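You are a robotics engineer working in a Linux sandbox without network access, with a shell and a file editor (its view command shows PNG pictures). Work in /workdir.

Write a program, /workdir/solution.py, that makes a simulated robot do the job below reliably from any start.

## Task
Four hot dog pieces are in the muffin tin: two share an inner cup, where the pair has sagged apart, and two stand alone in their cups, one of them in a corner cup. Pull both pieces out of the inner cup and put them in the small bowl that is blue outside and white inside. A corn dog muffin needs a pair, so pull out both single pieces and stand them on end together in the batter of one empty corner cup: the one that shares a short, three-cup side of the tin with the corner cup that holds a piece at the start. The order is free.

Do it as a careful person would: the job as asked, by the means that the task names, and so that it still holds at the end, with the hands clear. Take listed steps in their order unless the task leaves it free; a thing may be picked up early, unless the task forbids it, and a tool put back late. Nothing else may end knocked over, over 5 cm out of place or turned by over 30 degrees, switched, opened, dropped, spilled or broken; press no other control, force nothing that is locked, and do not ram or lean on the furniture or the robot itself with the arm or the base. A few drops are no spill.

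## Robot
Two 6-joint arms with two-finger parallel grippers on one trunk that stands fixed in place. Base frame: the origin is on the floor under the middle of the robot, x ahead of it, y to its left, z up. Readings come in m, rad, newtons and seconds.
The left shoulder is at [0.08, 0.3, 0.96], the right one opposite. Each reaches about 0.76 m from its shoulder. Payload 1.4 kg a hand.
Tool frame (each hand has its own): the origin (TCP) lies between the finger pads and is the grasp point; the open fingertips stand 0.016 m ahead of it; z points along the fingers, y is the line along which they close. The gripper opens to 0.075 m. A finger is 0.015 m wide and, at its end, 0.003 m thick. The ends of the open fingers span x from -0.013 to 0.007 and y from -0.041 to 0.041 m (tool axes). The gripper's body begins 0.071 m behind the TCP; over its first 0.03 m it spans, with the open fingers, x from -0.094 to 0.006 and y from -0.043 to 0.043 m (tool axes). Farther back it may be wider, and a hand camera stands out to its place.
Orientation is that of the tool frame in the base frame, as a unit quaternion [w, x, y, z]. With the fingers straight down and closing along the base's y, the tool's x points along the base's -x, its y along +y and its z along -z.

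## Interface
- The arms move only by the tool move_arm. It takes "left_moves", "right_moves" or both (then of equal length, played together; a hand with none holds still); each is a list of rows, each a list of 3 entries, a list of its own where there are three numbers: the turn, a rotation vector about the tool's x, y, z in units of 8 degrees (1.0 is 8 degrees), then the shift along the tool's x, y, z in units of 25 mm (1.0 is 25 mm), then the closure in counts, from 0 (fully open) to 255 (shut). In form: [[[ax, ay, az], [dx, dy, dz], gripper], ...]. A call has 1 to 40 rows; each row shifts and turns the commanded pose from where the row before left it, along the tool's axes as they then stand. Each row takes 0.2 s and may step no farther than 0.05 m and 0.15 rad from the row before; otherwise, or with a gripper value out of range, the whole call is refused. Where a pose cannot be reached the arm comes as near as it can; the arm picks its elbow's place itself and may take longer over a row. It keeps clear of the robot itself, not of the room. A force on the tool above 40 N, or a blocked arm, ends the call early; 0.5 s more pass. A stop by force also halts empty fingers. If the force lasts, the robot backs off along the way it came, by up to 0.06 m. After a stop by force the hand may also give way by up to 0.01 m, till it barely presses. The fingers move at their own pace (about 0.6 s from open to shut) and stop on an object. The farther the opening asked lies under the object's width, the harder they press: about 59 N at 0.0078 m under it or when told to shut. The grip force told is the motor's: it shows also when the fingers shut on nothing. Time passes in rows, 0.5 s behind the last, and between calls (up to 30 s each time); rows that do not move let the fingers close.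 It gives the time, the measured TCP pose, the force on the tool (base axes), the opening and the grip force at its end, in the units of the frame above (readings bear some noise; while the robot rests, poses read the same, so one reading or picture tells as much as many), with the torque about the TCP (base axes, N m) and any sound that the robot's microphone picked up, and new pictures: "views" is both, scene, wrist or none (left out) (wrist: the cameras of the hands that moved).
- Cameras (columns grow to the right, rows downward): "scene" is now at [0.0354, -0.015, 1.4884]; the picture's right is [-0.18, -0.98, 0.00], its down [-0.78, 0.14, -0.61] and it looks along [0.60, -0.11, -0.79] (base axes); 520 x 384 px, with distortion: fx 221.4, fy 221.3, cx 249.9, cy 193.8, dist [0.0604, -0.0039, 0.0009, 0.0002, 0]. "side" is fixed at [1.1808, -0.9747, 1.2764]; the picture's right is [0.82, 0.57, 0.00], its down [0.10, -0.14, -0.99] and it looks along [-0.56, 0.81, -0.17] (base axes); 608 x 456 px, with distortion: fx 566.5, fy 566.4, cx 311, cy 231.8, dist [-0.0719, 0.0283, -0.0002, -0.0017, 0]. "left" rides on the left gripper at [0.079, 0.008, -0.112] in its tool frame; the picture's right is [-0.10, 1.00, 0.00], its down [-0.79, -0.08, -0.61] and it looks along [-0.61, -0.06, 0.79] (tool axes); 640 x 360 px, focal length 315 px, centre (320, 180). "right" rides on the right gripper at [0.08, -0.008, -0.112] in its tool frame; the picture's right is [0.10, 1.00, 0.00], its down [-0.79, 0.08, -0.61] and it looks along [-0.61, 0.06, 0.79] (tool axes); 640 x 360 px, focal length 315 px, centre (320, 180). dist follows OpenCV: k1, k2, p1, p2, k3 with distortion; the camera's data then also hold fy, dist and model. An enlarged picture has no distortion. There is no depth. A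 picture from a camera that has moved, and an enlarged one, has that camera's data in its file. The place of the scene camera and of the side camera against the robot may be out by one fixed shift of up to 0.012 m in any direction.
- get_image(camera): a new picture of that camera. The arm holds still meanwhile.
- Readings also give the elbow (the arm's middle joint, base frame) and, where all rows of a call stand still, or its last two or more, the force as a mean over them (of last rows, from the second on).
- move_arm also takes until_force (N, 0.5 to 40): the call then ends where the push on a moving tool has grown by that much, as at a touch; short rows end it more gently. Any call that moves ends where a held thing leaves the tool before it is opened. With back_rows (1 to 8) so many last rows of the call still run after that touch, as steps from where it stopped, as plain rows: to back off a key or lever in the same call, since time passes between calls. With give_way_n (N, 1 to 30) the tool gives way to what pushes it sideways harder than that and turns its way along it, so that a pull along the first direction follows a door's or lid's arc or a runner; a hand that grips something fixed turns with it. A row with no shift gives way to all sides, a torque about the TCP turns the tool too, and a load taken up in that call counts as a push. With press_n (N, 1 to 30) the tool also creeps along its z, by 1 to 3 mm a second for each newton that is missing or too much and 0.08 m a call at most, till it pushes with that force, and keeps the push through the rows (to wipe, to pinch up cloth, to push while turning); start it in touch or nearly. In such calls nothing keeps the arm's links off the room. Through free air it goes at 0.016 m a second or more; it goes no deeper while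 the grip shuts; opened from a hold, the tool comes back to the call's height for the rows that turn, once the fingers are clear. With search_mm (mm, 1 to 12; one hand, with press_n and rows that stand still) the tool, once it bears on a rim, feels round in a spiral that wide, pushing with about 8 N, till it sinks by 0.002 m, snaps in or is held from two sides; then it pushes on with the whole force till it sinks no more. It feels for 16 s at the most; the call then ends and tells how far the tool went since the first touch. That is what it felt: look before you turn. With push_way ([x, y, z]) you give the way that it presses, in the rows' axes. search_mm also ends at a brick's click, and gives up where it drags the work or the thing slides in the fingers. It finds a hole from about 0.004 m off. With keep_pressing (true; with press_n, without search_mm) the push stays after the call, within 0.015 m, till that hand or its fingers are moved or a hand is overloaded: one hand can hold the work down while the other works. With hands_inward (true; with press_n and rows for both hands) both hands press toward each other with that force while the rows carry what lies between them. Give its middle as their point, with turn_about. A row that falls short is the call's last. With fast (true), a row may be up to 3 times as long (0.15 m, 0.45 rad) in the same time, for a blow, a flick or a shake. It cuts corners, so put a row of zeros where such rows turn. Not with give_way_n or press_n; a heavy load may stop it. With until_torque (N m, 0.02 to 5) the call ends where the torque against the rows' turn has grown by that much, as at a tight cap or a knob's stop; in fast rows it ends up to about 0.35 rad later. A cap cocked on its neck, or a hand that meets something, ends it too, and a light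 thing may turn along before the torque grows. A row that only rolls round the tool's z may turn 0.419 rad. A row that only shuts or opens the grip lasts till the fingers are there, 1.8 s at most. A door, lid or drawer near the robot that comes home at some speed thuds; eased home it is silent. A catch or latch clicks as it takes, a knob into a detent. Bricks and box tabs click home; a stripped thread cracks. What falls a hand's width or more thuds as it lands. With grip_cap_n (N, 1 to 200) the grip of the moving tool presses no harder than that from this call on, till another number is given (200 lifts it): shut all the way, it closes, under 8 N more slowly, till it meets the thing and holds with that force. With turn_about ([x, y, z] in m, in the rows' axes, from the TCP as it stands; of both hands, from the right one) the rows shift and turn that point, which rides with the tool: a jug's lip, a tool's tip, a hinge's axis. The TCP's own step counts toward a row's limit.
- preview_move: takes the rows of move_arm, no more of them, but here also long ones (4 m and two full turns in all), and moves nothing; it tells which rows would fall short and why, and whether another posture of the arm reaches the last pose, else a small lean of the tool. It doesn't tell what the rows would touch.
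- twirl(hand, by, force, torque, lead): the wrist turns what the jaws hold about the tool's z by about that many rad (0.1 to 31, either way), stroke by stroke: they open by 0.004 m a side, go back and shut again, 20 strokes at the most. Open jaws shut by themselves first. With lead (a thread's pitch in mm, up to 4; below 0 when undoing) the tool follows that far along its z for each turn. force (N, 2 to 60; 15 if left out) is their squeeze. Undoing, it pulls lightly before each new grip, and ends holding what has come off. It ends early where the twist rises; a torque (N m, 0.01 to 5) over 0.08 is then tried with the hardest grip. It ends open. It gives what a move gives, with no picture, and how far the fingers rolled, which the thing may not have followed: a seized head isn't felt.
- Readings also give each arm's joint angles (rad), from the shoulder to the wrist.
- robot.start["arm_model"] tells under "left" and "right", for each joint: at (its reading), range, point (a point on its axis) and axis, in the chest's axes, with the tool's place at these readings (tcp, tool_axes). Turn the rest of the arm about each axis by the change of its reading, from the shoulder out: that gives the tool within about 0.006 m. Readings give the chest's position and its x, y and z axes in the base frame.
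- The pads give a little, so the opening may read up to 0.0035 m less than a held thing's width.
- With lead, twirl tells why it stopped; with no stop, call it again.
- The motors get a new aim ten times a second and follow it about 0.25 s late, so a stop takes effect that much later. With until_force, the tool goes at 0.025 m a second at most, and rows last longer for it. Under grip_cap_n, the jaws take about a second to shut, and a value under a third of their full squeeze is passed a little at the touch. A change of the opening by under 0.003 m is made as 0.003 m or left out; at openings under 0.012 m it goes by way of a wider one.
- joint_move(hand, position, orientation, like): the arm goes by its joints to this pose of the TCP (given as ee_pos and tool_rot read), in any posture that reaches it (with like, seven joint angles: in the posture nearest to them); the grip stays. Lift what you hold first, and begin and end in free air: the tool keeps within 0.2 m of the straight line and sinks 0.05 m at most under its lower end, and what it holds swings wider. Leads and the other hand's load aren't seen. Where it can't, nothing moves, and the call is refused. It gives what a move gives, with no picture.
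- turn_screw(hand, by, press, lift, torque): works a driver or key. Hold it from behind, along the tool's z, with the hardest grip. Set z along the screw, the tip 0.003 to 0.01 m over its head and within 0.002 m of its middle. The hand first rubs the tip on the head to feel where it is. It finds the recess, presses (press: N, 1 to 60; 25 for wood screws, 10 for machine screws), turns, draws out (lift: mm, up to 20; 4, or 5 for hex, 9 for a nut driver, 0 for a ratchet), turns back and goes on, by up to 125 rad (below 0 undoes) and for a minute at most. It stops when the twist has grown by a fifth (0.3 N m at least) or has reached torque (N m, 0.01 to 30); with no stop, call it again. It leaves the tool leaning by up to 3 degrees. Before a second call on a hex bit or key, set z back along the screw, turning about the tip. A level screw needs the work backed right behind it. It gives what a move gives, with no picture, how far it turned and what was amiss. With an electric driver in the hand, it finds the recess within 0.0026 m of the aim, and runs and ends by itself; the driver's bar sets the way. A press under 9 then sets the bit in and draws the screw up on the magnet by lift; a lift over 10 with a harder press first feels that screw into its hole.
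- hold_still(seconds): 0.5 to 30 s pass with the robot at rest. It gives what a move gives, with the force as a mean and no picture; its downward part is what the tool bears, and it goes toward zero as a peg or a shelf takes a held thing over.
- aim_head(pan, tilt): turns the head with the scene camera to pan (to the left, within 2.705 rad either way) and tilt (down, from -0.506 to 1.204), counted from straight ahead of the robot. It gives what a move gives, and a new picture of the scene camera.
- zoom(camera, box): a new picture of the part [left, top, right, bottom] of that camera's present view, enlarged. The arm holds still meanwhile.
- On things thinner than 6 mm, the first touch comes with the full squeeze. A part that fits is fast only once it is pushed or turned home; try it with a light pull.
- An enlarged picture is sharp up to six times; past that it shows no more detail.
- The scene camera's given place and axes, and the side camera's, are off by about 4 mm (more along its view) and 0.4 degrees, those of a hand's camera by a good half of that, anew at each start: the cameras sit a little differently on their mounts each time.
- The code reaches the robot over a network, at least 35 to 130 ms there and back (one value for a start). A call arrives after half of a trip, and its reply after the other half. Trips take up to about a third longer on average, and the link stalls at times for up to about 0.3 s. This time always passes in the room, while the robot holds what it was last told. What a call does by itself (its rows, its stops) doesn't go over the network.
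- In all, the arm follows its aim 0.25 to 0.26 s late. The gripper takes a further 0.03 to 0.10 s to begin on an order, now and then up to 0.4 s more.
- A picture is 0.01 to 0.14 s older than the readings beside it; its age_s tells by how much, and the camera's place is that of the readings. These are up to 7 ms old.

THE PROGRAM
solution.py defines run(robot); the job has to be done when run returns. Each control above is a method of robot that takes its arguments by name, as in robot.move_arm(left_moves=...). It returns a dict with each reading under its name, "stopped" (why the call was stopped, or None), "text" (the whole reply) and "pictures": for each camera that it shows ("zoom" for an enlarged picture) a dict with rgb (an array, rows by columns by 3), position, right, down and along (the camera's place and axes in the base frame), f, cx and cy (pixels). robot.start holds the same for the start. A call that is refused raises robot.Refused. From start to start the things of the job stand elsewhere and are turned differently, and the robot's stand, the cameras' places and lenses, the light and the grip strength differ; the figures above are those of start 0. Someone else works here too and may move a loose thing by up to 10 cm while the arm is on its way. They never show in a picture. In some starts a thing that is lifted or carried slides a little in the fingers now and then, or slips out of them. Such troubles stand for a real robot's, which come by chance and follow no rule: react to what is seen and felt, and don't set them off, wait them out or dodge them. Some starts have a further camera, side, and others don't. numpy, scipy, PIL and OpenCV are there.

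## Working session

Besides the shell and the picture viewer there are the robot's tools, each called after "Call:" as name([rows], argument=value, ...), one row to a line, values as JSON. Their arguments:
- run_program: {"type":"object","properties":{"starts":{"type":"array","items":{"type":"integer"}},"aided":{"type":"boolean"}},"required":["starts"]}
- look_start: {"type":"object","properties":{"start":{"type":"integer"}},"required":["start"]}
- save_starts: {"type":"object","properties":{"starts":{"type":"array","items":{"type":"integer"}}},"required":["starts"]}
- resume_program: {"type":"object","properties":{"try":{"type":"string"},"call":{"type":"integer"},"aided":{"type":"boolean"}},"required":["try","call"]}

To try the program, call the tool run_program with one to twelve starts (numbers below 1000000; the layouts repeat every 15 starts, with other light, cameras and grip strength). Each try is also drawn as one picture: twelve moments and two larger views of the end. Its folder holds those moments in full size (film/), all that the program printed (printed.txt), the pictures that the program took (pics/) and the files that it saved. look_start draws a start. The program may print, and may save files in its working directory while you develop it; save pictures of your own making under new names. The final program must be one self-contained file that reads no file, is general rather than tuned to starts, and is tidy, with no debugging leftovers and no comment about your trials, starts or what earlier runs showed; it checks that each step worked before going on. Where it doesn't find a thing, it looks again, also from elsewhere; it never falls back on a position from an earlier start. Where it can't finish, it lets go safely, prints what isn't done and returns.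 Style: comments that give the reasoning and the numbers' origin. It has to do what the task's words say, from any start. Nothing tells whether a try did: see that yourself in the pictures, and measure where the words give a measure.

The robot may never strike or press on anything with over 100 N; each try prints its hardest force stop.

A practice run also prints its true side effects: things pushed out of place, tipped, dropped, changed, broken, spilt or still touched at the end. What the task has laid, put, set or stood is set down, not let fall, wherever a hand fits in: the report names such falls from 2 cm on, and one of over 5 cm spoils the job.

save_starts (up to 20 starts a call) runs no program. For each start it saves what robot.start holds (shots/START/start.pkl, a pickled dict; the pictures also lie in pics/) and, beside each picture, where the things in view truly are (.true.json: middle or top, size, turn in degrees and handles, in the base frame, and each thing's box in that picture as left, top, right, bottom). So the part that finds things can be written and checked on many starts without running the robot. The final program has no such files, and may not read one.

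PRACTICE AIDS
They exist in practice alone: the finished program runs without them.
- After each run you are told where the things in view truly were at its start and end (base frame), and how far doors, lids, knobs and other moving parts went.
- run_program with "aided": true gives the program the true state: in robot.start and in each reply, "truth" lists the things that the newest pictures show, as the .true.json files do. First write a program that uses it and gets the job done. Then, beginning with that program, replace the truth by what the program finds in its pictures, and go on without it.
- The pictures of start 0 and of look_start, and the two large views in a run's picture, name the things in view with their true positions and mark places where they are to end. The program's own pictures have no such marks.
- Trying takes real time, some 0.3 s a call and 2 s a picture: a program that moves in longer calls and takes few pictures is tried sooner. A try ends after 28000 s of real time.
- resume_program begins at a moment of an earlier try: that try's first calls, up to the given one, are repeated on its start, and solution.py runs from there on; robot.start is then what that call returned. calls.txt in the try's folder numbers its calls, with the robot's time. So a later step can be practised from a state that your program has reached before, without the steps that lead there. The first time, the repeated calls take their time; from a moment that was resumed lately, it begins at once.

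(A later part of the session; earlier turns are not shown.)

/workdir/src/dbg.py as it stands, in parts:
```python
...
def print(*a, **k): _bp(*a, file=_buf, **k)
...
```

```bash
cd /workdir && ls runs | tail -15; cat runs/011_start3/log.txt | cut -c1-200 | head -120
```

```text
010_start12
010_start3
010_start6
011_start0
011_start1
011_start10
011_start11
011_start2
011_start3
011_start4
011_start5
011_start6
011_start7
011_start8
011_start9
      > hotA [-36.   9. 943.] yaw 8.0 tilt 6 [0.913, 0.973]
      > cer [-160. -258.  944.] yaw -2.0 tilt 0 [0.91, 0.978]
      > hotB [-46. -27. 942.] yaw 174.0 tilt 45 [0.92, 0.963]
      > hotC [-117.   99.  941.] yaw 0.0 tilt 5 [0.913, 0.968]
      > hotD [-33. 101. 945.] yaw -14.0 tilt 10 [0.913, 0.978]
      > muf [624.  50. 925.] yaw 0.0 tilt 0 [0.91, 0.941]
    low Bowl call 10 q0.25 d[11.4  1.4  0.8] r[0. 0. 0.]
   reg left Tin True q0.80 d[-1.7  4.4 -0.4] r[ 1.  -2.6 -1.7] shift [ 1.8 -4.4  0.4] mnt [ 5.6  2.6 -1.7] -48/34
   reg right Tin True q0.63 d[-1.8  4.9 -9.6] r[-0.7  2.3 -1. ] shift [ 1.5 -5.   9.6] mnt [ 4.   2.2 -2.6] 52/42
 survey #17 t=26 [0.628 0.042] 0.1 [ 0.469 -0.217]
      [-36.4 102.7 974.2] up[-0.21  0.11  0.97] f75 L56
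      [-117.7   99.   967.1] up[-0.12  0.01  0.99] f85 L56
      [-38.4   4.4 971.2] up[-0.15 -0.11  0.98] f93 L56
      [-47.5 -42.6 960.2] up[-0.2  -0.6   0.77] f96 L56
PICK #17 left upright piece of the pair [-38.7   5.9 964.6] -3/43 0.034 [0. 0. 0.]
   reg left Tin True q0.71 d[-3.2 -0.8  5.5] r[-1.7 -1.   0.5] shift [ 4.9 -3.4 -5.1] mnt [ 4.9  3.1 -1.2] -3/42
   at#26 left [0.589 0.048 0.965] -3/43 err [-0.  -0.8 -5.5] [0.3 0.2 0.1] q4 0.96 F [-6.2, 4.6, -3.4]
      > hotA [-37.   6. 943.] yaw -2.0 tilt 3 [0.914, 0.973]
     jaws #28 0.0081 -> 0.0088 F 4.8
   grip w 0.0088 F 4.8
      > hotA [-35.   5. 986.] yaw -3.0 tilt 4 [0.956, 1.016]
      > hotA [ -36.    4. 1042.] yaw -3.0 tilt 8 [1.012, 1.072]
   lifted w 0.0088 F 4.7 match 0.87 [-38.7   5.1 971.5] up[-0.15 -0.11  0.98] f95 L56
PUT #30 left upright piece of the pair None
      > hotA [-245. -215. 1024.] yaw -36.0 tilt 13 [0.993, 1.054]
   reg left Bowl True q0.84 d[1.5 0.1 4.7] r[-1.  -0.1  0. ] shift [ 3.4 -3.5 -9.8] mnt [ 4.9  3.1 -1.2] -37/54
   held F 4.6 match 0.94 foot [28.9  0.  45.4] -> [31.8 -0.8 44.6] world mid [-244.2 -215.8 1021.8] lean 18
      > hotA [-176. -266. 1028.] yaw -37.0 tilt 16 [0.997, 1.058]
      > hotA [-178. -264.  984.] yaw -36.0 tilt 13 [0.954, 1.015]
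      > hotA [-177. -263.  960.] yaw -37.0 tilt 14 [0.93, 0.991]
      > hotA [-177. -264.  951.] yaw -37.0 tilt 14 [0.921, 0.982]
      > hotA [-177. -262.  952.] yaw -36.0 tilt 13 [0.921, 0.982]
   at#37 left [ 0.446 -0.218  0.973] -37/55 err [-0.5  1.3  0.5] [0.2 0.  0.2] q4 0.92 F [-3.6, 5.9, -0.9]
      > hotA [-173. -268.  947.] yaw -42.0 tilt 9 [0.918, 0.977]
      > hotA [-171. -266.  947.] yaw -42.0 tilt 3 [0.918, 0.976]
 checked #44 t=67 [ 0.469 -0.217]
PICK #44 left sagging piece of the pair [-47.5 -34.9 960. ] -7/43 0.048 [ 0.007  0.024 -0.   ]
   reg left Tin True q0.71 d[-3.1 -1.3 -4.4] r[ 0.7  0.4 -0.2] shift [ 6.5 -2.1 -5.4] mnt [ 5.1  2.7 -1.3] -7/43
   at#52 left [0.581 0.007 0.96 ] -7/43 err [0.6 0.1 0.1] [-0.1  0.1 -0.2] q4 0.86 F [6.6, -4.3, 2.7]
      > hotB [-45. -17. 947.] yaw 174.0 tilt 7 [0.921, 0.972]
      > hotB [-46. -14. 947.] yaw 172.0 tilt 8 [0.921, 0.972]
     jaws #55 0.0081 -> 0.0088 F 3.5
   grip w 0.0088 F 3.5
      > hotB [-46. -10. 985.] yaw 172.0 tilt 8 [0.959, 1.01]
      > hotB [ -45.  -11. 1037.] yaw 172.0 tilt 11 [1.011, 1.063]
   lifted w 0.0088 F 3.7 match 0.94 [-47.8 -41.4 959.9] up[-0.21 -0.62  0.76] f97 L56
PUT #57 left sagging piece of the pair None
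      > hotB [-204. -177. 1034.] yaw 128.0 tilt 19 [1.008, 1.061]
   reg left Bowl True q0.79 d[ 1.9 -1.2  3.4] r[-0.2 -0.6  0. ] shift [ 4.6 -0.9 -8.8] mnt [ 5.1  2.7 -1.3] -51/54
   held F 3.4 match 0.80 foot [30.9 -0.  36.9] -> [24.8 -0.3 37.3] world mid [-198.8 -181.4 1028.9] lean 16
      > hotB [-151. -241. 1041.] yaw 128.0 tilt 22 [1.015, 1.067]
      > hotB [-153. -240.  996.] yaw 128.0 tilt 17 [0.969, 1.022]
      > hotB [-153. -239.  963.] yaw 128.0 tilt 15 [0.937, 0.989]
      > hotB [-154. -238.  946.] yaw 128.0 tilt 15 [0.92, 0.973]
      > hotB [-154. -239.  948.] yaw 128.0 tilt 15 [0.922, 0.974]
      > hotB [-154. -240.  961.] yaw 128.0 tilt 16 [0.935, 0.987]
      > hotB [-154. -239.  947.] yaw 128.0 tilt 15 [0.921, 0.973]
   at#66 left [ 0.473 -0.198  0.964] -52/50 err [ 0.   0.  -3.6] [ 0.1 -0.  -0. ] q4 0.79 F [5.1, -5.2, 3.5]
      > hotB [-150. -244.  943.] yaw 130.0 tilt 1 [0.918, 0.967]
 checked #73 t=110 [ 0.469 -0.217]
PICK #73 left shorter single piece [-118.   100.1  960.7] -4/43 0.034 [0. 0. 0.]
   reg left Tin True q0.68 d[ 0.2  4.1 -4.6] r[ 0.1  0.8 -0.2] shift [ 4.3 -5.  -4.2] mnt [ 4.9  2.8 -1.3] -4/43
   at#79 left [0.511 0.143 0.961] -4/43 err [ 0.   0.8 -0.1] [ 0.3  0.5 -0. ] q4 1.70 F [0.3, -0.5, 2.7]
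     jaws #81 0.0081 -> 0.0073 F 29.1
   grip w 0.0073 F 29.1
      > hotC [-136.  103.  942.] yaw 28.0 tilt 70 [0.922, 0.961]
   lifted w 0.0080 F 0.1 match 0.90 [-117.2  100.5  967.3] up[-0.13  0.03  0.99] f83 L56
PUT #83 left shorter single piece 0
   reg left Tin True q0.69 d[-0.3 -0.9  0.1] r[-0.9 -0.3 -0.2] shift [ 4.6 -4.2 -4.2] mnt [ 4.9  2.8 -1.3] -8/34
Setback: the shorter single piece is not in the fingers
      > hotC [-134.  103.  941.] yaw 31.0 tilt 69 [0.921, 0.961]
   reg left Tin True q0.85 d[ 2.2  1.4 -4.4] r[ 3.1 -0.2 -0.4] shift [ 2.5 -5.4  0.3] mnt [ 5.6  2.5 -1.9] -49/37
   reg right Tin True q0.58 d[ 2.2  1.6 -1. ] r[-0.1 -0.4 -0.4] shift [-0.7 -6.6 10.6] mnt [ 3.7  2.1 -2.3] 50/45
 survey #96 t=151 [0.629 0.042] 0.0 [ 0.469 -0.217]
      [-109.7   97.3  943.8] up[ 0.98 -0.22 -0.04] f78 L56
      [-37.4 102.8 974.8] up[-0.2   0.14  0.97] f74 L56
Not done: lost
END calls 96 t 150.7 cpu 19
```

```bash
cd /workdir && for s in 0 4 5; do echo "=== $s"; grep -v -E "reg |low |survey|^      \[" runs/011_start$s/log.txt | cut -c1-150 | awk '/PICK/{p=1} p' | grep -B7 -A3 -E "lifted w [0-9.]+ F [01]\.|!!|met nothing" | head -90; done
```

```text
=== 0
 checked #129 t=190 [ 0.612 -0.169]
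PICK #129 left shorter single piece [-118.    99.6  960.3] -4/50 0.034 [0. 0. 0.]
   at#135 left [0.624 0.256 0.96 ] -4/50 err [ 0.1 -0.1 -0.9] [-0.1  0.  -0.2] q4 1.45 F [-0.4, -1.1, 1.4]
      > hotC [-117.   97.  941.] yaw -3.0 tilt 2 [0.913, 0.968]
     jaws #137 0.0081 -> 0.0079 F 32.8
   grip w 0.0079 F 32.8
      > hotC [-117.   98.  943.] yaw 0.0 tilt 2 [0.916, 0.971]
   lifted w 0.0086 F 0.1 match 0.90 [-116.6  101.2  967.3] up[-0.12  0.09  0.99] f83 L56
PUT #139 left shorter single piece 0
Setback: the shorter single piece is not in the fingers
PICK #152 left shorter single piece [-118.8   96.5  962.8] -5/48 0.034 [0. 0. 0.]
--
   at#169 left [0.616 0.08  0.961] -15/40 err [ 0.5 -0.3 -0.3] [-0.1 -0.  -0.2] q4 0.79 F [11.0, -5.0, 2.3]
 checked #176 t=266 [ 0.611 -0.168] 
PICK #176 left taller single piece [-35.4 102.  967.8] -11/52 0.034 [0. 0. 0.]
   at#185 left [0.707 0.259 0.968] -11/52 err [3.2 1.1 5.2] [ 0.1 -0.8  0.2] q4 0.82 F [-13.3, 0.1, -2.8]
     jaws #187 0.0081 -> 0.0076 F 33.8
   grip w 0.0076 F 33.8
      > hotD [-33. 100. 947.] yaw -14.0 tilt 10 [0.914, 0.979]
   lifted w 0.0086 F 0.0 match 0.92 [-34.5 103.7 974.7] up[-0.17  0.13  0.98] f73 L56
PUT #189 left taller single piece 0
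Setback: the taller single piece is not in the fingers
PICK #202 left taller single piece [-35.  102.5 968.2] -11/52 0.034 [0. 0. 0.]
   at#209 left [0.707 0.258 0.968] -11/52 err [-0.5  0.2 -1.2] [-0.2  0.2  0.2] q4 0.86 F [-7.9, 0.8, -4.1]
     jaws #211 0.0081 -> 0.0076 F 31.1
   grip w 0.0076 F 31.1
   lifted w 0.0090 F 0.0 match 0.92 [-35.  103.2 975.4] up[-0.21  0.1   0.97] f73 L56
PUT #213 left taller single piece 0
Setback: the taller single piece is not in the fingers
PICK #226 left taller single piece [-36.  101.5 968.2] -41/60 0.034 [0. 0. 0.]
=== 4
   at#51 right [0.563 0.023 0.96 ] 2/48 err [-0.9 -0.1 -5.7] [-0.2  0.2 -0.1] q4 0.90 F [5.1, 5.0, 2.3]
      > hotA [ -73. -315.  923.] yaw 84.0 tilt 90 [0.918, 0.927]
      > cer [ -65. -312.  944.] yaw 30.0 tilt 0 [0.91, 0.978]
      > hotB [-51. -26. 941.] yaw 140.0 tilt 46 [0.92, 0.962]
      > muf [621.  56. 925.] yaw -1.0 tilt 0 [0.91, 0.941]
     jaws #54 0.0081 -> 0.0220 F 49.6
   grip w 0.0220 F 49.6
   !! call 55 stopped in row 2 (right hand): the held thing left the tool; the commanded pose is now the measured one
Setback: the right arm stopped: stopped in row 2 (right hand): the held thing left the tool; the commanded pose is now the measured one
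PICK #66 left sagging piece of the pair [-55.8 -31.  960.5] -22/38 0.048 [ 0.01   0.027 -0.   ]
   at#75 left [0.556 0.032 0.961] -22/38 err [-2.2  0.1 -0.8] [ 0.1  0.4 -0.2] q4 0.93 F [7.1, -3.7, 5.1]
--
 checked #124 t=207 [ 0.55 -0.25]
PICK #124 left shorter single piece [-118.2  100.8  961.3] -2/38 0.034 [0. 0. 0.]
   at#131 left [0.495 0.164 0.961] -2/38 err [-1.   0.7 -0.4] [ 0.4  0.2 -0. ] q4 1.64 F [-1.6, 1.8, -3.4]
      > hotC [-116.  101.  941.] yaw -1.0 tilt 3 [0.914, 0.969]
     jaws #133 0.0081 -> 0.0073 F 29.2
   grip w 0.0073 F 29.2
      > hotC [-131.  115.  944.] yaw 26.0 tilt 67 [0.924, 0.963]
   lifted w 0.0077 F 0.1 match 0.86 [-116.5  102.   967.4] up[-0.08  0.05  1.  ] f86 L56
PUT #135 left shorter single piece 0
Setback: the shorter single piece is not in the fingers
PICK #148 left shorter single piece [-141.1  123.6  960.6] 15/35 0.048 [ 0.02  -0.027 -0.   ]
--
      > hotC [-133.  112.  943.] yaw 34.0 tilt 67 [0.924, 0.963]
      > hotC [-138.  103.  941.] yaw 51.0 tilt 67 [0.921, 0.961]
     jaws #158 0.0081 -> 0.0077 F 0.5
     jaws #160 0.0079 -> 0.0073 F 0.6
     jaws #162 0.0076 -> 0.0088 F 0.0
     jaws #164 0.0072 -> 0.0073 F 0.2
     jaws #166 0.0066 -> 0.0066 F 0.1
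Setback: the fingers met nothing
Not done: lost
END calls 177 t 296.1 cpu 36
=== 5
      > hotB [ -80. -291.  943.] yaw -178.0 tilt 1 [0.918, 0.967]
 checked #126 t=195 [ 0.599 -0.219]
PICK #126 left shorter single piece [-117.8  100.6  960.6] -5/43 0.034 [0. 0. 0.]
   at#133 left [0.557 0.187 0.961] -5/43 err [0.3 0.8 0.1] [-0.  -0.2  0.1] q4 1.61 F [3.4, -1.3, 1.4]
     jaws #135 0.0081 -> 0.0077 F 31.5
   grip w 0.0077 F 31.5
      > hotC [-119.   99.  956.] yaw -1.0 tilt 4 [0.928, 0.984]
   lifted w 0.0090 F 0.0 match 0.90 [-117.2  101.4  967.3] up[-0.14  0.07  0.99] f82 L56
PUT #137 left shorter single piece 0
Setback: the shorter single piece is not in the fingers
PICK #150 left shorter single piece [-121.5   98.1  975.4] 2/43 0.034 [0. 0. 0.]
--
      > hotD [-33. 102. 945.] yaw -29.0 tilt 14 [0.912, 0.978]
      > hotD [-35. 104. 945.] yaw -47.0 tilt 19 [0.912, 0.978]
     jaws #188 0.0081 -> 0.0079 F 0.2
     jaws #190 0.0079 -> 0.0077 F 0.6
     jaws #192 0.0076 -> 0.0077 F 0.2
     jaws #194 0.0072 -> 0.0073 F 0.4
     jaws #196 0.0066 -> 0.0066 F 0.1
Setback: the fingers met nothing
PICK #207 right shorter single piece [-107.8  -80.9  960. ] 53/43 0.048 [-0.025  0.003 -0.   ]
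   at#214 right [0.567 0.005 0.96 ] 53/43 err [0.3 0.4 0.5] [-0.   0.1  0. ] q4 0.90 F [0.1, 0.0, -0.8]
      > hotC [-115.  -75.  939.] yaw -36.0 tilt 65 [0.917, 0.96]
--
      > hotC [-116.  -71.  939.] yaw -36.0 tilt 62 [0.916, 0.961]
      > hotC [-116.  -70.  938.] yaw -34.0 tilt 58 [0.915, 0.962]
     jaws #217 0.0081 -> 0.0077 F 0.9
     jaws #219 0.0079 -> 0.0077 F 0.1
     jaws #221 0.0076 -> 0.0073 F 0.1
     jaws #223 0.0072 -> 0.0066 F 0.9
     jaws #225 0.0066 -> 0.0070 F 0.0
Setback: the fingers met nothing
      > cer [ -75. -306.  944.] yaw -52.0 tilt 0 [0.91, 0.978]
      > hotB [ -80. -293.  942.] yaw -178.0 tilt 0 [0.918, 0.967]
      > hotC [-118.  -67.  939.] yaw -32.0 tilt 59 [0.916, 0.962]
```

```bash
cd /workdir && for d in runs/010_start* runs/011_start*; do echo "== $d"; grep -E "^PICK|jaws #|lifted" $d/log.txt | sed -E 's/ of the pair//; s/ piece//; s/\[.*\] (-?[0-9]+\/[0-9]+) .*/\1/; s/match.*//; s/ +/ /g' | tr '\n' ' ' | sed 's/PICK/\nPICK/g' | cut -c1-170; echo; done
```

```text
== runs/010_start0

== runs/010_start12

== runs/010_start3

== runs/010_start6

== runs/011_start0

PICK #16 left upright -12/52  jaws #27 0.0081 -> 0.0086 F 8.8  lifted w 0.0086 F 8.3  
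PICK #44 right upright 11/60  jaws #55 0.0081 -> 0.0083 F 7.1  lifted w 0.0083 F 6.9  
PICK #71 left sagging -9/52  jaws #83 0.0081 -> 0.0086 F 3.0  jaws #85 0.0079 -> 0.0086 F 5.3  lifted w 0.0086 F 5.5  
PICK #102 right sagging 11/58  jaws #112 0.0081 -> 0.0086 F 4.1  lifted w 0.0086 F 3.7  
PICK #129 left shorter single -4/50  jaws #137 0.0081 -> 0.0079 F 32.8  lifted w 0.0086 F 0.1  
PICK #152 left shorter single -5/48  jaws #160 0.0081 -> 0.0086 F 6.9  lifted w 0.0086 F 6.4  
PICK #176 left taller single -11/52  jaws #187 0.0081 -> 0.0076 F 33.8  lifted w 0.0086 F 0.0  
PICK #202 left taller single -11/52  jaws #211 0.0081 -> 0.0076 F 31.1  lifted w 0.0090 F 0.0  
PICK #226 left taller single -41/60  jaws #237 0.0081 -> 0.0086 F 9.1  lifted w 0.0083 F 8.8  

== runs/011_start1

PICK #16 left upright 8/48  jaws #27 0.0081 -> 0.0117 F 0.1  jaws #29 0.0079 -> 0.0086 F 5.7  lifted w 0.0086 F 6.2  
PICK #47 left sagging -5/30  jaws #57 0.0081 -> 0.0078 F 32.4  lifted w 0.0088 F 0.0  

== runs/011_start10

PICK #16 right upright 9/50  jaws #26 0.0081 -> 0.0084 F 0.2  jaws #28 0.0079 -> 0.0083 F 1.1  jaws #30 0.0076 -> 0.0079 F 7.3  lifted w 0.0078 F 7.0  

== runs/011_start11

PICK #16 left upright 9/43  jaws #26 0.0081 -> 0.0086 F 6.8  lifted w 0.0086 F 6.1  
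PICK #42 right upright 7/48  jaws #53 0.0081 -> 0.0086 F 4.9  lifted w 0.0086 F 4.7  
PICK #68 left sagging -3/40  jaws #77 0.0081 -> 0.0081 F 0.1  jaws #79 0.0079 -> 0.0083 F 0.5  jaws #81 0.0076 -> 0.0085 F 0.1  jaws #83 0.0072 -> 0.0070 F 0.0  jaws #85 

== runs/011_start2

PICK #16 left upright 0/50  jaws #29 0.0079 -> 0.0085 F 3.9  lifted w 0.0085 F 3.9  
PICK #47 right upright 11/55  jaws #58 0.0081 -> 0.0086 F 2.0  jaws #60 0.0079 -> 0.0083 F 4.8  lifted w 0.0083 F 5.0  
PICK #78 left sagging -12/50  jaws #90 0.0081 -> 0.0087 F 5.3  lifted w 0.0087 F 5.1  
PICK #105 right sagging 11/55  jaws #116 0.0081 -> 0.0142 F 2.0  jaws #118 0.0079 -> 0.0085 F 7.3  lifted w 0.0085 F 7.3  
PICK #136 left shorter single -7/48  jaws #144 0.0081 -> 0.0078 F 23.7  lifted w 0.0086 F 5.2  
PICK #159 left taller single -36/55 
PICK #184 left taller single -28/52  jaws #195 0.0081 -> 0.0090 F 0.1  jaws #197 0.0079 -> 0.0081 F 0.0  jaws #199 0.0076 -> 0.0082 F 0.0  jaws #201 0.0072 -> 0.0062 F 0.
PICK #214 left taller single 26/50  jaws #226 0.0081 -> 0.0081 F 0.0  jaws #228 0.0079 -> 0.0081 F 0.2  jaws #230 0.0076 -> 0.0081 F 0.0  jaws #232 0.0072 -> 0.0061 F 0.0
PICK #245 left taller single 18/48  jaws #254 0.0081 -> 0.0078 F 0.0  jaws #256 0.0079 -> 0.0075 F 0.1  jaws #258 0.0076 -> 0.0072 F 0.1  jaws #260 0.0072 -> 0.0062 F 0.0
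PICK #273 left taller single 25/50  jaws #283 0.0081 -> 0.0082 F 0.2  jaws #285 0.0079 -> 0.0082 F 0.1  jaws #287 0.0076 -> 0.0083 F 0.0  jaws #289 0.0072 -> 0.0066 F 0.1

== runs/011_start3

PICK #17 left upright -3/43  jaws #28 0.0081 -> 0.0088 F 4.8  lifted w 0.0088 F 4.7  
PICK #44 left sagging -7/43  jaws #55 0.0081 -> 0.0088 F 3.5  lifted w 0.0088 F 3.7  
PICK #73 left shorter single -4/43  jaws #81 0.0081 -> 0.0073 F 29.1  lifted w 0.0080 F 0.1  

== runs/011_start4

PICK #16 right upright 13/50  jaws #27 0.0081 -> 0.0088 F 3.9  lifted w 0.0088 F 3.0  
PICK #42 right sagging 2/48  jaws #54 0.0081 -> 0.0220 F 49.6 
PICK #66 left sagging -22/38  jaws #78 0.0081 -> 0.0088 F 4.3  lifted w 0.0088 F 4.0  
PICK #96 right sagging -12/35  jaws #107 0.0081 -> 0.0091 F 0.0  jaws #109 0.0079 -> 0.0088 F 6.7  lifted w 0.0088 F 6.3  
PICK #124 left shorter single -2/38  jaws #133 0.0081 -> 0.0073 F 29.2  lifted w 0.0077 F 0.1  
PICK #148 left shorter single 15/35  jaws #158 0.0081 -> 0.0077 F 0.5  jaws #160 0.0079 -> 0.0073 F 0.6  jaws #162 0.0076 -> 0.0088 F 0.0  jaws #164 0.0072 -> 0.0073 F 0.

== runs/011_start5

PICK #16 left upright 3/48  jaws #27 0.0081 -> 0.0066 F 56.9  lifted w 0.0062 F 57.1  
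PICK #42 right upright 2/40  jaws #52 0.0081 -> 0.0086 F 0.2  jaws #54 0.0079 -> 0.0077 F 3.4  lifted w 0.0077 F 3.6  
PICK #72 left sagging -9/45  jaws #84 0.0081 -> 0.0088 F 4.1  lifted w 0.0088 F 4.2  
PICK #100 right sagging 2/40  jaws #108 0.0081 -> 0.0088 F 5.0  lifted w 0.0088 F 4.3  
PICK #126 left shorter single -5/43  jaws #135 0.0081 -> 0.0077 F 31.5  lifted w 0.0090 F 0.0  
PICK #150 left shorter single 2/43  jaws #161 0.0081 -> 0.0088 F 5.4  lifted w 0.0088 F 4.8  
PICK #179 left taller single -56/52  jaws #188 0.0081 -> 0.0079 F 0.2  jaws #190 0.0079 -> 0.0077 F 0.6  jaws #192 0.0076 -> 0.0077 F 0.2  jaws #194 0.0072 -> 0.0073 F 0.
PICK #207 right shorter single 53/43  jaws #217 0.0081 -> 0.0077 F 0.9  jaws #219 0.0079 -> 0.0077 F 0.1  jaws #221 0.0076 -> 0.0073 F 0.1  jaws #223 0.0072 -> 0.0066 F 0

== runs/011_start6

PICK #16 left upright 9/38  jaws #27 0.0081 -> 0.0124 F 0.3  jaws #29 0.0079 -> 0.0081 F 4.6  lifted w 0.0081 F 4.1  
PICK #44 right upright -10/40  jaws #55 0.0081 -> 0.0084 F 1.2  jaws #57 0.0079 -> 0.0071 F 31.3  lifted w 0.0081 F 2.2  
PICK #72 left sagging -11/38  jaws #84 0.0081 -> 0.0087 F 3.8  lifted w 0.0087 F 4.3  
PICK #99 right sagging -3/35  jaws #110 0.0081 -> 0.0087 F 3.6  lifted w 0.0087 F 3.8  
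PICK #125 left shorter single -6/35  jaws #133 0.0081 -> 0.0084 F 6.3  lifted w 0.0084 F 7.1  
PICK #148 left taller single -18/45  jaws #156 0.0081 -> 0.0087 F 0.7  jaws #158 0.0079 -> 0.0084 F 5.1  lifted w 0.0084 F 5.9  

== runs/011_start7

PICK #16 left upright 5/50  jaws #27 0.0081 -> 0.0086 F 4.1  lifted w 0.0086 F 4.3  
PICK #45 right upright 13/63  jaws #54 0.0081 -> 0.0077 F 28.0  lifted w 0.0091 F 0.2  
PICK #69 right upright 13/63  jaws #77 0.0081 -> 0.0086 F 5.8  lifted w 0.0086 F 5.3  
PICK #93 left sagging -7/48  jaws #105 0.0081 -> 0.0084 F 5.7  lifted w 0.0084 F 5.3  
PICK #123 right sagging 21/60  jaws #134 0.0081 -> 0.0084 F 8.9  lifted w 0.0084 F 8.6  
PICK #150 left shorter single -2/50  jaws #160 0.0081 -> 0.0077 F 27.9  lifted w 0.0086 F 5.8  
PICK #176 left taller single -16/52  jaws #187 0.0081 -> 0.0079 F 30.7  lifted w 0.0089 F 0.0  
PICK #202 left taller single -17/52  jaws #212 0.0081 -> 0.0084 F 6.6  lifted w 0.0084 F 6.7  

== runs/011_start8

PICK #16 left upright 2/48  jaws #27 0.0081 -> 0.0070 F 32.1  lifted w 0.0083 F 0.1  

== runs/011_start9

PICK #16 right upright 24/55  jaws #27 0.0081 -> 0.0075 F 28.6  lifted w 0.0091 F 0.1  
PICK #42 left upright -38/45  jaws #53 0.0081 -> 0.0081 F 0.1  jaws #55 0.0079 -> 0.0083 F 0.3  jaws #57 0.0076 -> 0.0083 F 0.1  jaws #59 0.0072 -> 0.0068 F 0.1  jaws #61
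PICK #72 left upright -68/52  jaws #82 0.0081 -> 0.0078 F 0.1  jaws #84 0.0079 -> 0.0078 F 0.2  jaws #86 0.0076 -> 0.0078 F 0.0  jaws #88 0.0072 -> 0.0073 F 0.1  jaws #90
grep: runs/010_start0/log.txt: No such file or directory
grep: runs/010_start12/log.txt: No such file or directory
grep: runs/010_start3/log.txt: No such file or directory
grep: runs/010_start6/log.txt: No such file or directory
```

```bash
cd /workdir && sed -n 20,32p runs/011_start3/calls.txt | cut -c1-220; ls runs/011_start3
cp solution.py my/solution_011.py
cat > solution.py <<'EOF'
import numpy as np
def run(robot):
    c = lambda w: int(round(255*(1-w/0.075)))
    row = lambda w: [[0,0,0],[0,0,0],c(w)]
    def f(r): return '%.1f/%.0f' % (r['left_width']*1e3, r['left_grasp_force'])
    out=[]
    pats = {
     'steps': [[.0128],[.0081]],
     'direct16': [[.0078]],
     'direct16x3': [[.0078,.0078,.0078]],
     'direct16_70': [[.0070]],
    }
    for name, calls in pats.items():
        out.append(name)
        for rep in range(10):
            r = robot.move_arm(left_moves=[row(.018)])
            s = ''
            for ws in calls:
                t=r['t']; r = robot.move_arm(left_moves=[row(w) for w in ws]); s += f(r)+'(%.1f) '%(r['t']-t)
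            s += '| '
            for k in range(2):
                r = robot.hold_still(seconds=0.5); s += f(r)+' '
            s += '| '
            for k in range(2):
                r = robot.move_arm(left_moves=[row(calls[-1][-1])]); s += f(r)+' '
            out.append('   '+s)
    print('\n'.join(out))
EOF
```

```text
20 37.7 s move_arm
21 38.7 s move_arm
22 40.1 s move_arm
23 40.8 s move_arm
24 41.6 s move_arm
25 42.3 s move_arm
26 43.1 s move_arm
27 44.8 s move_arm
28 45.8 s move_arm
29 47.8 s move_arm
30 49.4 s move_arm
31 52.2 s move_arm
32 53.0 s move_arm
calls.txt
film
film.png
log.txt
pics
printed.txt
solution.py
```

Call:
resume_program(try="011_start3", call=27)

```text
start 3: the program ran to its end; ended at 337 s after 250 calls; force stops 0; side effects: dog is still touched; picture: runs/012_start3/film.png
truly, at the start (base frame, m): hot dog piece middle [0.588, 0.059, 0.943], turned 8.0 degrees; cereal bowl middle [0.464, -0.208, 0.944], turned -2.0 degrees; hot dog piece middle [0.578, 0.023, 0.942], turned 174.0 degrees; hot dog piece middle [0.507, 0.149, 0.941], turned 0.0 degrees; near row first muffin cup top [0.498, -0.037, 0.912], turned 0.0 degrees; hot dog piece middle [0.591, 0.151, 0.945], turned -14.0 degrees; muffin tin middle [0.624, 0.05, 0.925], turned 0.0 degrees
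truly, at the end (base frame, m): hot dog piece middle [0.587, 0.057, 0.941], turned -3.0 degrees; cereal bowl middle [0.464, -0.208, 0.944], turned -2.0 degrees; hot dog piece middle [0.578, 0.023, 0.942], turned 174.0 degrees; hot dog piece middle [0.507, 0.149, 0.941], turned 0.0 degrees; near row first muffin cup top [0.498, -0.037, 0.912], turned 0.0 degrees; hot dog piece middle [0.591, 0.151, 0.945], turned -14.0 degrees; muffin tin middle [0.624, 0.05, 0.925], turned 0.0 degrees
steps
   12.9/0(0.9) 8.8/5(0.8) | 8.8/4 8.8/5 | 8.8/4 8.8/5 
   12.6/0(0.8) 8.4/7(0.9) | 8.4/7 8.4/7 | 8.4/7 8.4/7 
   12.6/0(0.9) 8.8/0(1.7) | 8.8/0 8.8/1 | 8.8/0 8.8/1 
   12.6/0(0.9) 8.4/4(1.0) | 8.4/5 8.4/5 | 8.4/5 8.4/5 
   13.3/0(0.9) 8.8/1(5.6) | 8.8/1 8.8/1 | 8.8/0 8.8/1 
   12.6/0(1.0) 8.4/5(0.9) | 8.4/5 8.4/5 | 8.4/4 8.4/5 
   13.3/0(0.7) 8.8/1(5.6) | 8.8/1 8.8/1 | 8.8/1 8.8/1 
   12.6/0(0.9) 8.0/5(0.8) | 8.0/5 8.0/4 | 8.0/4 8.0/5 
   13.3/0(0.8) 8.8/1(5.5) | 8.8/1 8.8/1 | 8.8/1 8.8/1 
   12.6/0(0.9) 8.0/5(1.0) | 8.0/5 8.0/5 | 8.0/5 8.0/6 
direct16
   8.0/3(1.8) | 8.0/3 8.0/3 | 8.0/3 8.0/3 
   8.4/1(5.5) | 8.4/1 8.4/2 | 8.4/1 8.4/1 
   7.0/30(1.4) | 8.0/2 8.0/2 | 8.0/2 8.0/2 
   6.6/34(0.7) | 8.0/3 8.0/4 | 8.0/3 8.0/3 
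   8.4/1(0.8) | 8.4/2 8.4/1 | 8.4/1 8.4/1 
   8.0/3(1.7) | 8.0/3 8.0/3 | 8.0/3 8.0/3 
   8.4/2(5.5) | 8.4/2 8.4/1 | 8.4/1 8.4/1 
   8.0/3(1.7) | 8.0/2 8.0/3 | 8.0/3 8.0/3 
   8.4/1(5.5) | 8.4/1 8.4/1 | 8.4/1 8.4/1 
   8.0/3(1.7) | 8.0/3 8.0/3 | 8.0/3 8.0/3 
direct16x3
   8.4/1(6.0) | 8.4/1 8.4/1 | 8.4/1 8.4/1 
   8.0/3(2.1) | 8.0/3 8.0/4 | 8.0/3 8.0/3 
   8.4/1(6.0) | 8.4/2 8.4/1 | 8.4/2 8.4/2 
   8.0/3(2.1) | 8.0/3 8.0/3 | 8.0/3 8.0/3 
   8.4/1(6.0) | 8.4/2 8.4/1 | 8.4/1 8.4/2 
   8.0/3(2.1) | 8.0/3 8.0/3 | 8.0/4 8.0/4 
   8.4/1(6.0) | 8.4/2 8.4/2 | 8.4/1 8.4/2 
   8.0/3(2.1) | 8.0/3 8.0/3 | 8.0/3 8.0/3 
   8.4/1(5.9) | 8.4/1 8.4/1 | 8.4/1 8.4/1 
   8.0/4(2.0) | 8.0/4 8.0/4 | 8.0/4 8.0/4 
direct16_70
   7.7/4(1.7) | 7.7/5 7.7/5 | 7.7/4 7.7/5 
   7.7/5(1.9) | 7.7/4 7.7/4 | 7.7/4 7.7/5 
   6.3/40(1.0) | 7.3/5 7.3/5 | 7.3/5 7.3/5 
   7.3/4(0.9) | 7.3/4 7.3/4 | 7.3/5 7.3/4 
   7.3/4(0.9) | 7.3/4 7.3/4 | 7.3/4 7.3/4 
   7.3/4(0.9) | 7.3/3 7.3/3 | 7.3/4 7.3/4 
   7.7/3(0.9) | 7.7/4 7.7/3 | 7.7/2 7.7/3 
   5.9/40(0.9) | 7.3/6 7.3/6 | 7.3/6 7.3/6 
   7.3/5(0.9) | 7.3/4 7.3/5 | 7.3/5 7.3/5 
   7.3/5(1.0) | 7.3/4 7.3/5 | 7.3/5 7.3/4
```

```bash
cd /workdir && cat > solution.py <<'EOF'
import numpy as np
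def run(robot):
    c = lambda w: int(round(255*(1-w/0.075)))
    row = lambda w: [[0,0,0],[0,0,0],c(w)]
    def f(r): return '%.1f/%.0f' % (r['left_width']*1e3, r['left_grasp_force'])
    out=[]
    for cap, w0 in ((3,.016),(5,.016),(5,.03),(7,.016)):
        out.append('cap %s from %s'%(cap,w0))
        for rep in range(9):
            r = robot.move_arm(left_moves=[row(w0)])
            s = ''
            t=r['t']; r = robot.move_arm(left_moves=[row(0)], grip_cap_n=cap); s += f(r)+'(%.1f) '%(r['t']-t)
            s += '| '
            for k in range(2):
                r = robot.hold_still(seconds=0.5); s += f(r)+' '
            s += '| '
            for k in range(1):
                r = robot.move_arm(left_moves=[row(0)]); s += f(r)+' '
            out.append('   '+s)
    print('\n'.join(out))
EOF
```

```text
(no output)
```

Call:
resume_program(try="011_start3", call=27)

```text
start 3: the program ran to its end; ended at 250 s after 180 calls; force stops 0; side effects: dog broken; dog is still touched; picture: runs/013_start3/film.png
truly, at the start (base frame, m): hot dog piece middle [0.588, 0.059, 0.943], turned 8.0 degrees; cereal bowl middle [0.464, -0.208, 0.944], turned -2.0 degrees; hot dog piece middle [0.578, 0.023, 0.942], turned 174.0 degrees; hot dog piece middle [0.507, 0.149, 0.941], turned 0.0 degrees; near row first muffin cup top [0.498, -0.037, 0.912], turned 0.0 degrees; hot dog piece middle [0.591, 0.151, 0.945], turned -14.0 degrees; muffin tin middle [0.624, 0.05, 0.925], turned 0.0 degrees
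truly, at the end (base frame, m): hot dog piece middle [0.587, 0.056, 0.943], turned -2.0 degrees; cereal bowl middle [0.464, -0.208, 0.944], turned -2.0 degrees; hot dog piece middle [0.578, 0.023, 0.942], turned 174.0 degrees; hot dog piece middle [0.507, 0.149, 0.941], turned 0.0 degrees; near row first muffin cup top [0.498, -0.037, 0.912], turned 0.0 degrees; hot dog piece middle [0.591, 0.151, 0.945], turned -14.0 degrees; muffin tin middle [0.624, 0.05, 0.925], turned 0.0 degrees
cap 3 from 0.016
   7.0/50(1.2) | 6.6/8 7.0/6 | 7.0/6 
   5.6/58(1.4) | 6.3/7 6.3/8 | 6.3/8 
   6.3/7(1.8) | 6.3/7 6.3/7 | 6.3/7 
   5.3/58(1.5) | 5.9/6 5.9/7 | 5.9/7 
   5.9/8(1.8) | 5.9/6 5.9/6 | 5.9/7 
   5.3/59(1.2) | 5.9/6 5.9/6 | 5.9/6 
   4.9/58(1.3) | 5.9/6 5.9/6 | 5.9/6 
   5.9/7(1.9) | 5.9/7 5.9/8 | 5.9/8 
   5.9/6(1.9) | 5.9/7 5.9/7 | 5.9/7 
cap 5 from 0.016
   5.6/10(1.8) | 5.9/7 5.9/7 | 5.9/7 
   5.9/9(1.2) | 5.9/8 5.9/8 | 5.9/8 
   5.9/6(1.8) | 5.9/7 5.9/7 | 5.9/6 
   5.3/9(1.5) | 5.6/8 5.6/7 | 5.6/7 
   5.6/7(2.0) | 5.9/7 5.9/6 | 5.9/7 
   5.6/10(1.8) | 5.6/10 5.6/10 | 5.6/10 
   5.6/7(1.9) | 5.6/8 5.6/7 | 5.6/7 
   5.6/6(1.9) | 5.6/7 5.6/7 | 5.6/7 
   5.6/6(2.0) | 5.6/7 5.6/7 | 5.6/7 
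cap 5 from 0.03
   5.9/4(2.1) | 5.9/4 5.9/4 | 5.9/4 
   5.6/9(2.7) | 5.6/9 5.6/9 | 5.6/10 
   5.9/4(2.2) | 5.9/5 5.9/4 | 5.9/5 
   5.6/9(2.9) | 5.6/9 5.6/9 | 5.6/9 
   5.9/5(2.2) | 5.9/5 5.9/4 | 5.9/5 
   5.6/10(2.8) | 5.6/9 5.6/10 | 5.6/9 
   5.9/5(2.2) | 5.9/5 5.9/5 | 5.9/5 
   5.6/9(2.8) | 5.6/9 5.6/9 | 5.6/9 
   5.6/7(2.7) | 5.6/7 5.6/7 | 5.6/7 
cap 7 from 0.016
   4.9/58(1.2) | 5.6/11 5.6/10 | 5.6/10 
   5.6/10(1.8) | 5.6/10 5.6/10 | 5.6/11 
   5.6/9(1.9) | 5.6/8 5.6/8 | 5.6/9 
   5.6/8(1.8) | 5.6/8 5.6/8 | 5.6/8 
   5.6/8(1.7) | 5.6/8 5.6/8 | 5.6/8 
   5.6/8(1.9) | 5.6/8 5.6/8 | 5.6/8 
   5.6/8(1.7) | 5.6/8 5.6/8 | 5.6/8 
   5.6/10(1.9) | 5.6/10 5.6/10 | 5.6/10 
   5.6/9(1.8) | 5.6/10 5.6/10 | 5.6/10
```

```bash
cd /workdir
echo == 10; sed -n '/^PICK #16/,$p' runs/011_start10/log.txt | cut -c1-170 | head -40; echo == 2;  sed -n '/^PICK #159/,/^PICK #214/p' runs/011_start2/log.txt | cut -c1-170 | head -50
```

```text
== 10
PICK #16 right upright piece of the pair [-38.9   5.6 963.8] 9/50 0.034 [0. 0. 0.]
   reg right Tin True q0.62 d[-1.6 -1.5  5.3] r[ 1.4 -1.4  0.1] shift [ 1.4  3.  -3.4] mnt [-0.8 -3.3 -0.5] 9/48
   at#24 right [ 0.63  -0.043  0.964] 9/50 err [0.2 0.6 1.2] [ 0.3 -0.2 -0.1] q4 0.90 F [1.4, 1.4, 0.0]
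     jaws #26 0.0081 -> 0.0084 F 0.2
     jaws #28 0.0079 -> 0.0083 F 1.1
     jaws #30 0.0076 -> 0.0079 F 7.3
   grip w 0.0079 F 7.3
      > hotA [-35.   9. 978.] yaw 10.0 tilt 5 [0.948, 1.007]
      > hotA [ -34.   10. 1026.] yaw 10.0 tilt 9 [0.996, 1.056]
   lifted w 0.0078 F 7.0 match 0.85 [-39.9   5.9 971.5] up[-0.12 -0.13  0.98] f97 L56
PUT #32 right upright piece of the pair None
      > hotA [-220. -328. 1037.] yaw 9.0 tilt 17 [1.006, 1.068]
   reg right Bowl True q0.82 d[ 3.8 -2.4 -4.8] r[-1.3  1.4 -0.1] shift [-2.5  5.2  1.4] mnt [-0.8 -3.3 -0.5] 9/61
   held F 6.9 match 0.77 foot [34.1  0.  40.4] -> [33.3  0.1 41.1] world mid [-220.1 -330.3 1035.7] lean 21
      > hotA [-141. -320. 1027.] yaw 9.0 tilt 13 [0.996, 1.057]
      > hotA [-141. -320. 1011.] yaw 9.0 tilt 13 [0.98, 1.041]
   !! call 36 stopped in row 1 (right hand): the held thing left the tool; the commanded pose is now the measured one
Setback: the right arm stopped: stopped in row 1 (right hand): the held thing left the tool; the commanded pose is now the measured one
      > hotA [-136. -296.  922.] yaw -14.0 tilt 90 [0.918, 0.927]
   reg left Tin True q0.76 d[ 0.1 -0.2  0.3] r[ 0. -0. -0.] shift [-1.5  8.7  1.4] mnt [-1.5 -1.7  3.2] -49/40
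   reg right Tin True q0.71 d[-2.6  3.2  0.1] r[-0.1 -0.  -0.2] shift [0.2 2.  1.3] mnt [-0.4 -4.7 -1.3] 50/40
 survey #47 t=83 [ 0.671 -0.05 ] 0.2 [ 0.538 -0.354]
      [-48.4 -42.3 960.3] up[-0.2  -0.62  0.76] f94 L56
      [-118.7   98.3  966.9] up[-0.14 -0.08  0.99] f103 L56
      [-37.  103.3 974.8] up[-0.18  0.11  0.98] f74 L56
Not done: lost
END calls 47 t 83.0 cpu 14
== 2
PICK #159 left taller single piece [-34.4 103.1 967.8] -36/55 0.034 [0. 0. 0.]
   reg left Tin True q0.69 d[-4.   6.7  5.6] r[ 3.3 -3.2  0.1] shift [ -2.6  -2.1 -13.3] mnt [ 0.5 -1.   1.5] -35/55
   at#168 left [0.678 0.237 0.968] -36/55 err [-0.5 -0.  -7.5] [0.  0.9 0.1] q4 0.96 F [6.9, 0.7, 0.7]
   !! call 170 stopped in row 1 (left hand): the held thing left the tool; the commanded pose is now the measured one
      > hotD [-33.  99. 945.] yaw -35.0 tilt 10 [0.913, 0.978]
   !! call 172 stopped in row 1 (left hand): the held thing left the tool; the commanded pose is now the measured one
   grip w 0.0088 F 4.2
      > hotD [-32. 100. 952.] yaw -35.0 tilt 10 [0.919, 0.984]
   !! call 173 stopped in row 2 (left hand): the held thing left the tool; the commanded pose is now the measured one
Setback: the left arm stopped: stopped in row 2 (left hand): the held thing left the tool; the commanded pose is now the measured one
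   reg left Tin True q0.81 d[ 3.2 -2.8 -4.9] r[ 0.  -0.5  1. ] shift [-5.7  0.8 -8.3] mnt [-0.1 -1.1  1.3] -46/40
   reg right Tin True q0.58 d[-1.7 -2.9  1.3] r[-0.  -0.5  0.1] shift [-7.3  0.3  4.5] mnt [ 0.5  1.8 -2. ] 44/49
 survey #184 t=275 [0.714 0.134] -0.3 [ 0.619 -0.15 ]
      [-127.4  -79.6  968.5] up[0.07 0.01 1.  ] f85 L57
      [-36.6 102.9 980.7] up[-0.18  0.11  0.98] f60 L56
PICK #184 left taller single piece [-36.2 102.5 973.7] -28/52 0.034 [0. 0. 0.]
   reg left Tin True q0.71 d[-3.7  1.5  4.8] r[-0.6  0.3 -0.5] shift [ -1.9  -0.7 -13.1] mnt [ 0.4 -1.   1.5] -28/53
   at#193 left [0.679 0.237 0.974] -28/52 err [ 1.9 -3.   7.5] [-0.3 -1.  -0.4] q4 0.95 F [-9.0, 0.7, -3.4]
      > hotD [-35.  99. 952.] yaw -25.0 tilt 14 [0.918, 0.985]
     jaws #195 0.0081 -> 0.0090 F 0.1
      > hotD [-37. 100. 951.] yaw -24.0 tilt 19 [0.918, 0.984]
     jaws #197 0.0079 -> 0.0081 F 0.0
      > hotD [-48. 106. 941.] yaw -12.0 tilt 57 [0.915, 0.967]
     jaws #199 0.0076 -> 0.0082 F 0.0
     jaws #201 0.0072 -> 0.0062 F 0.0
     jaws #203 0.0066 -> 0.0066 F 0.1
Setback: the fingers met nothing
   reg left Tin True q0.80 d[ 4.5 -1.2 -5.3] r[ 0.5 -0.5  0.3] shift [-6.4  0.5 -7.7] mnt [ 0.2 -0.6  1.2] -45/40
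   reg right Tin True q0.58 d[ 0.1 -0.3 -0. ] r[-0.  -0.  -0.1] shift [-7.4  0.5  4.5] mnt [ 0.9  1.5 -2. ] 45/50
 survey #214 t=320 [0.713 0.134] -0.3 [ 0.619 -0.149]
      [-127.3  -79.8  968.5] up[0.08 0.01 1.  ] f86 L57
      [-67.1 119.8 956.8] up[-0.69  0.47  0.56] f60 L58
PICK #214 left taller single piece [-61.4 113.8 959.1] 26/50 0.048 [ 0.025 -0.018 -0.   ]
```

```bash
cd /workdir && echo == 4; sed -n '/^PUT #29/,/^PICK #66/p' runs/011_start4/log.txt | cut -c1-170 | head -50; echo == 11;  sed -n '/^PICK #68/,$p' runs/011_start11/log.txt | cut -c1-170 | head -30; echo == 5; sed -n '/^PICK #179/,/^Setback/p' runs/011_start5/log.txt | cut -c1-170 | head -20
```

```text
== 4
PUT #29 right upright piece of the pair None
      > hotA [-106. -384. 1019.] yaw 53.0 tilt 12 [0.988, 1.049]
   reg right Bowl True q0.83 d[-1.5 -1.9  1.7] r[-0.2 -2.4  0. ] shift [-7.6  8.6 -2.6] mnt [2.8 3.6 0.6] 50/58
   held F 3.1 match 0.80 foot [34.2  0.  41.1] -> [41.  -2.4 40.1] world mid [-105.9 -387.7 1021.8] lean 12
      > hotA [ -53. -322. 1021.] yaw 54.0 tilt 19 [0.99, 1.052]
      > hotA [ -55. -322.  988.] yaw 54.0 tilt 19 [0.957, 1.019]
      > hotA [ -56. -322.  961.] yaw 54.0 tilt 20 [0.93, 0.992]
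      > hotA [ -55. -322.  949.] yaw 54.0 tilt 19 [0.918, 0.979]
   at#35 right [ 0.547 -0.273  0.975] 51/65 err [ 0.2 -1.4  0.4] [ 0.2  0.5 -0. ] q4 1.68 F [-0.6, -0.4, 1.3]
      > hotA [ -59. -319.  947.] yaw 58.0 tilt 23 [0.917, 0.978]
      > hotA [ -71. -309.  923.] yaw 84.0 tilt 90 [0.918, 0.927]
 checked #42 t=72 [ 0.549 -0.25 ]
PICK #42 right sagging piece of the pair [-47.6 -34.8 959.5] 2/48 0.048 [ 0.007  0.024 -0.   ]
   reg right Tin True q0.62 d[ 1.4  2.5 -2.9] r[ 1.8  2.  -0.5] shift [-9.   6.2  0.3] mnt [2.8 3.5 0.5] 2/49
   at#51 right [0.563 0.023 0.96 ] 2/48 err [-0.9 -0.1 -5.7] [-0.2  0.2 -0.1] q4 0.90 F [5.1, 5.0, 2.3]
      > hotA [ -73. -315.  923.] yaw 84.0 tilt 90 [0.918, 0.927]
      > cer [ -65. -312.  944.] yaw 30.0 tilt 0 [0.91, 0.978]
      > hotB [-51. -26. 941.] yaw 140.0 tilt 46 [0.92, 0.962]
      > muf [621.  56. 925.] yaw -1.0 tilt 0 [0.91, 0.941]
     jaws #54 0.0081 -> 0.0220 F 49.6
   grip w 0.0220 F 49.6
   !! call 55 stopped in row 2 (right hand): the held thing left the tool; the commanded pose is now the measured one
Setback: the right arm stopped: stopped in row 2 (right hand): the held thing left the tool; the commanded pose is now the measured one
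   reg left Tin True q0.81 d[-0.4 -0.8  0. ] r[-0.4 -0.   0. ] shift [-6.1 11.4 -1.5] mnt [ 2.1  2.3 -1.4] -50/30
   reg right Tin True q0.67 d[-3.4  1.2  1.3] r[ 0.5 -1.6  0.1] shift [-5.7  5.  -1.1] mnt [2.1 3.6 1.3] 50/39
 survey #66 t=114 [0.612 0.063] -0.2 [ 0.55 -0.25]
      [-56.8 -39.7 957.3] up[-0.28 -0.72  0.64] f58 L56
      [-117.2   99.7  967.4] up[-0.07  0.05  1.  ] f91 L56
      [-36.8 103.1 974.2] up[-0.22  0.1   0.97] f79 L56
      [-228.9   96.5  982.4] up[-0.19 -0.91  0.36] f113 L79
PICK #66 left sagging piece of the pair [-55.8 -31.  960.5] -22/38 0.048 [ 0.01   0.027 -0.   ]
== 11
PICK #68 left sagging piece of the pair [-48.6 -34.9 960.3] -3/40 0.048 [ 0.006  0.023 -0.   ]
   reg left Tin True q0.71 d[ 0.2 -0.5  1.2] r[ 0.7 -0.3  0.3] shift [ 6.2 13.6 -6.8] mnt [1.6 0.1 1.1] -3/40
   at#74 left [0.627 0.121 0.96 ] -3/40 err [-0.3  0.3 -1.3] [0.  0.2 0.1] q4 0.84 F [12.6, -5.6, 3.5]
      > hotA [ -73. -357.  923.] yaw 52.0 tilt 90 [0.918, 0.927]
      > cer [ -71. -357.  944.] yaw -165.0 tilt 0 [0.91, 0.978]
      > hotB [-49. -18. 944.] yaw 147.0 tilt 16 [0.917, 0.97]
      > muf [670. 150. 925.] yaw 0.0 tilt 0 [0.91, 0.941]
      > hotB [-51. -17. 943.] yaw 162.0 tilt 23 [0.916, 0.969]
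     jaws #77 0.0081 -> 0.0081 F 0.1
     jaws #79 0.0079 -> 0.0083 F 0.5
     jaws #81 0.0076 -> 0.0085 F 0.1
      > hotB [-52. -17. 943.] yaw 160.0 tilt 28 [0.916, 0.969]
     jaws #83 0.0072 -> 0.0070 F 0.0
     jaws #85 0.0066 -> 0.0061 F 0.0
Setback: the fingers met nothing
   reg left Tin True q0.85 d[ 0.9  4.9 -3.9] r[ 2.9 -1.7 -0.6] shift [ 5.4  9.  -2.6] mnt [1.4 0.5 1.1] -44/36
   reg right Tin True q0.59 d[ 2.4  6.6 -4. ] r[-1.1 -2.4  0.6] shift [  8.7  -3.1 -13.3] mnt [-1.2  1.7  1.5] 49/44
 survey #96 t=159 [0.675 0.157] -0.1 [ 0.606 -0.202]
      [-54.3 -31.8 947.5] up[-0.41 -0.9   0.15] f150 L57
      [-117.8   99.7  966.8] up[-0.16  0.04  0.99] f85 L56
      [-35.7 103.1 973.8] up[-0.21  0.11  0.97] f74 L56
Not done: lost
END calls 96 t 158.7 cpu 21
== 5
PICK #179 left taller single piece [-33.6 103.1 966.4] -56/52 0.034 [0. 0. 0.]
   reg left Tin True q0.76 d[-0.2  7.8 -0.1] r[ 4.5 -3.9  0.2] shift [ 5.2 -5.7 -8.1] mnt [ 5.4  0.2 -2.6] -56/54
   at#186 left [0.639 0.189 0.966] -56/52 err [ 0.3 -0.8  0.6] [-0.2 -0.1  0. ] q4 0.98 F [0.3, -0.5, -0.9]
      > hotD [-33. 102. 945.] yaw -29.0 tilt 14 [0.912, 0.978]
      > hotD [-35. 104. 945.] yaw -47.0 tilt 19 [0.912, 0.978]
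     jaws #188 0.0081 -> 0.0079 F 0.2
     jaws #190 0.0079 -> 0.0077 F 0.6
     jaws #192 0.0076 -> 0.0077 F 0.2
     jaws #194 0.0072 -> 0.0073 F 0.4
     jaws #196 0.0066 -> 0.0066 F 0.1
Setback: the fingers met nothing
```

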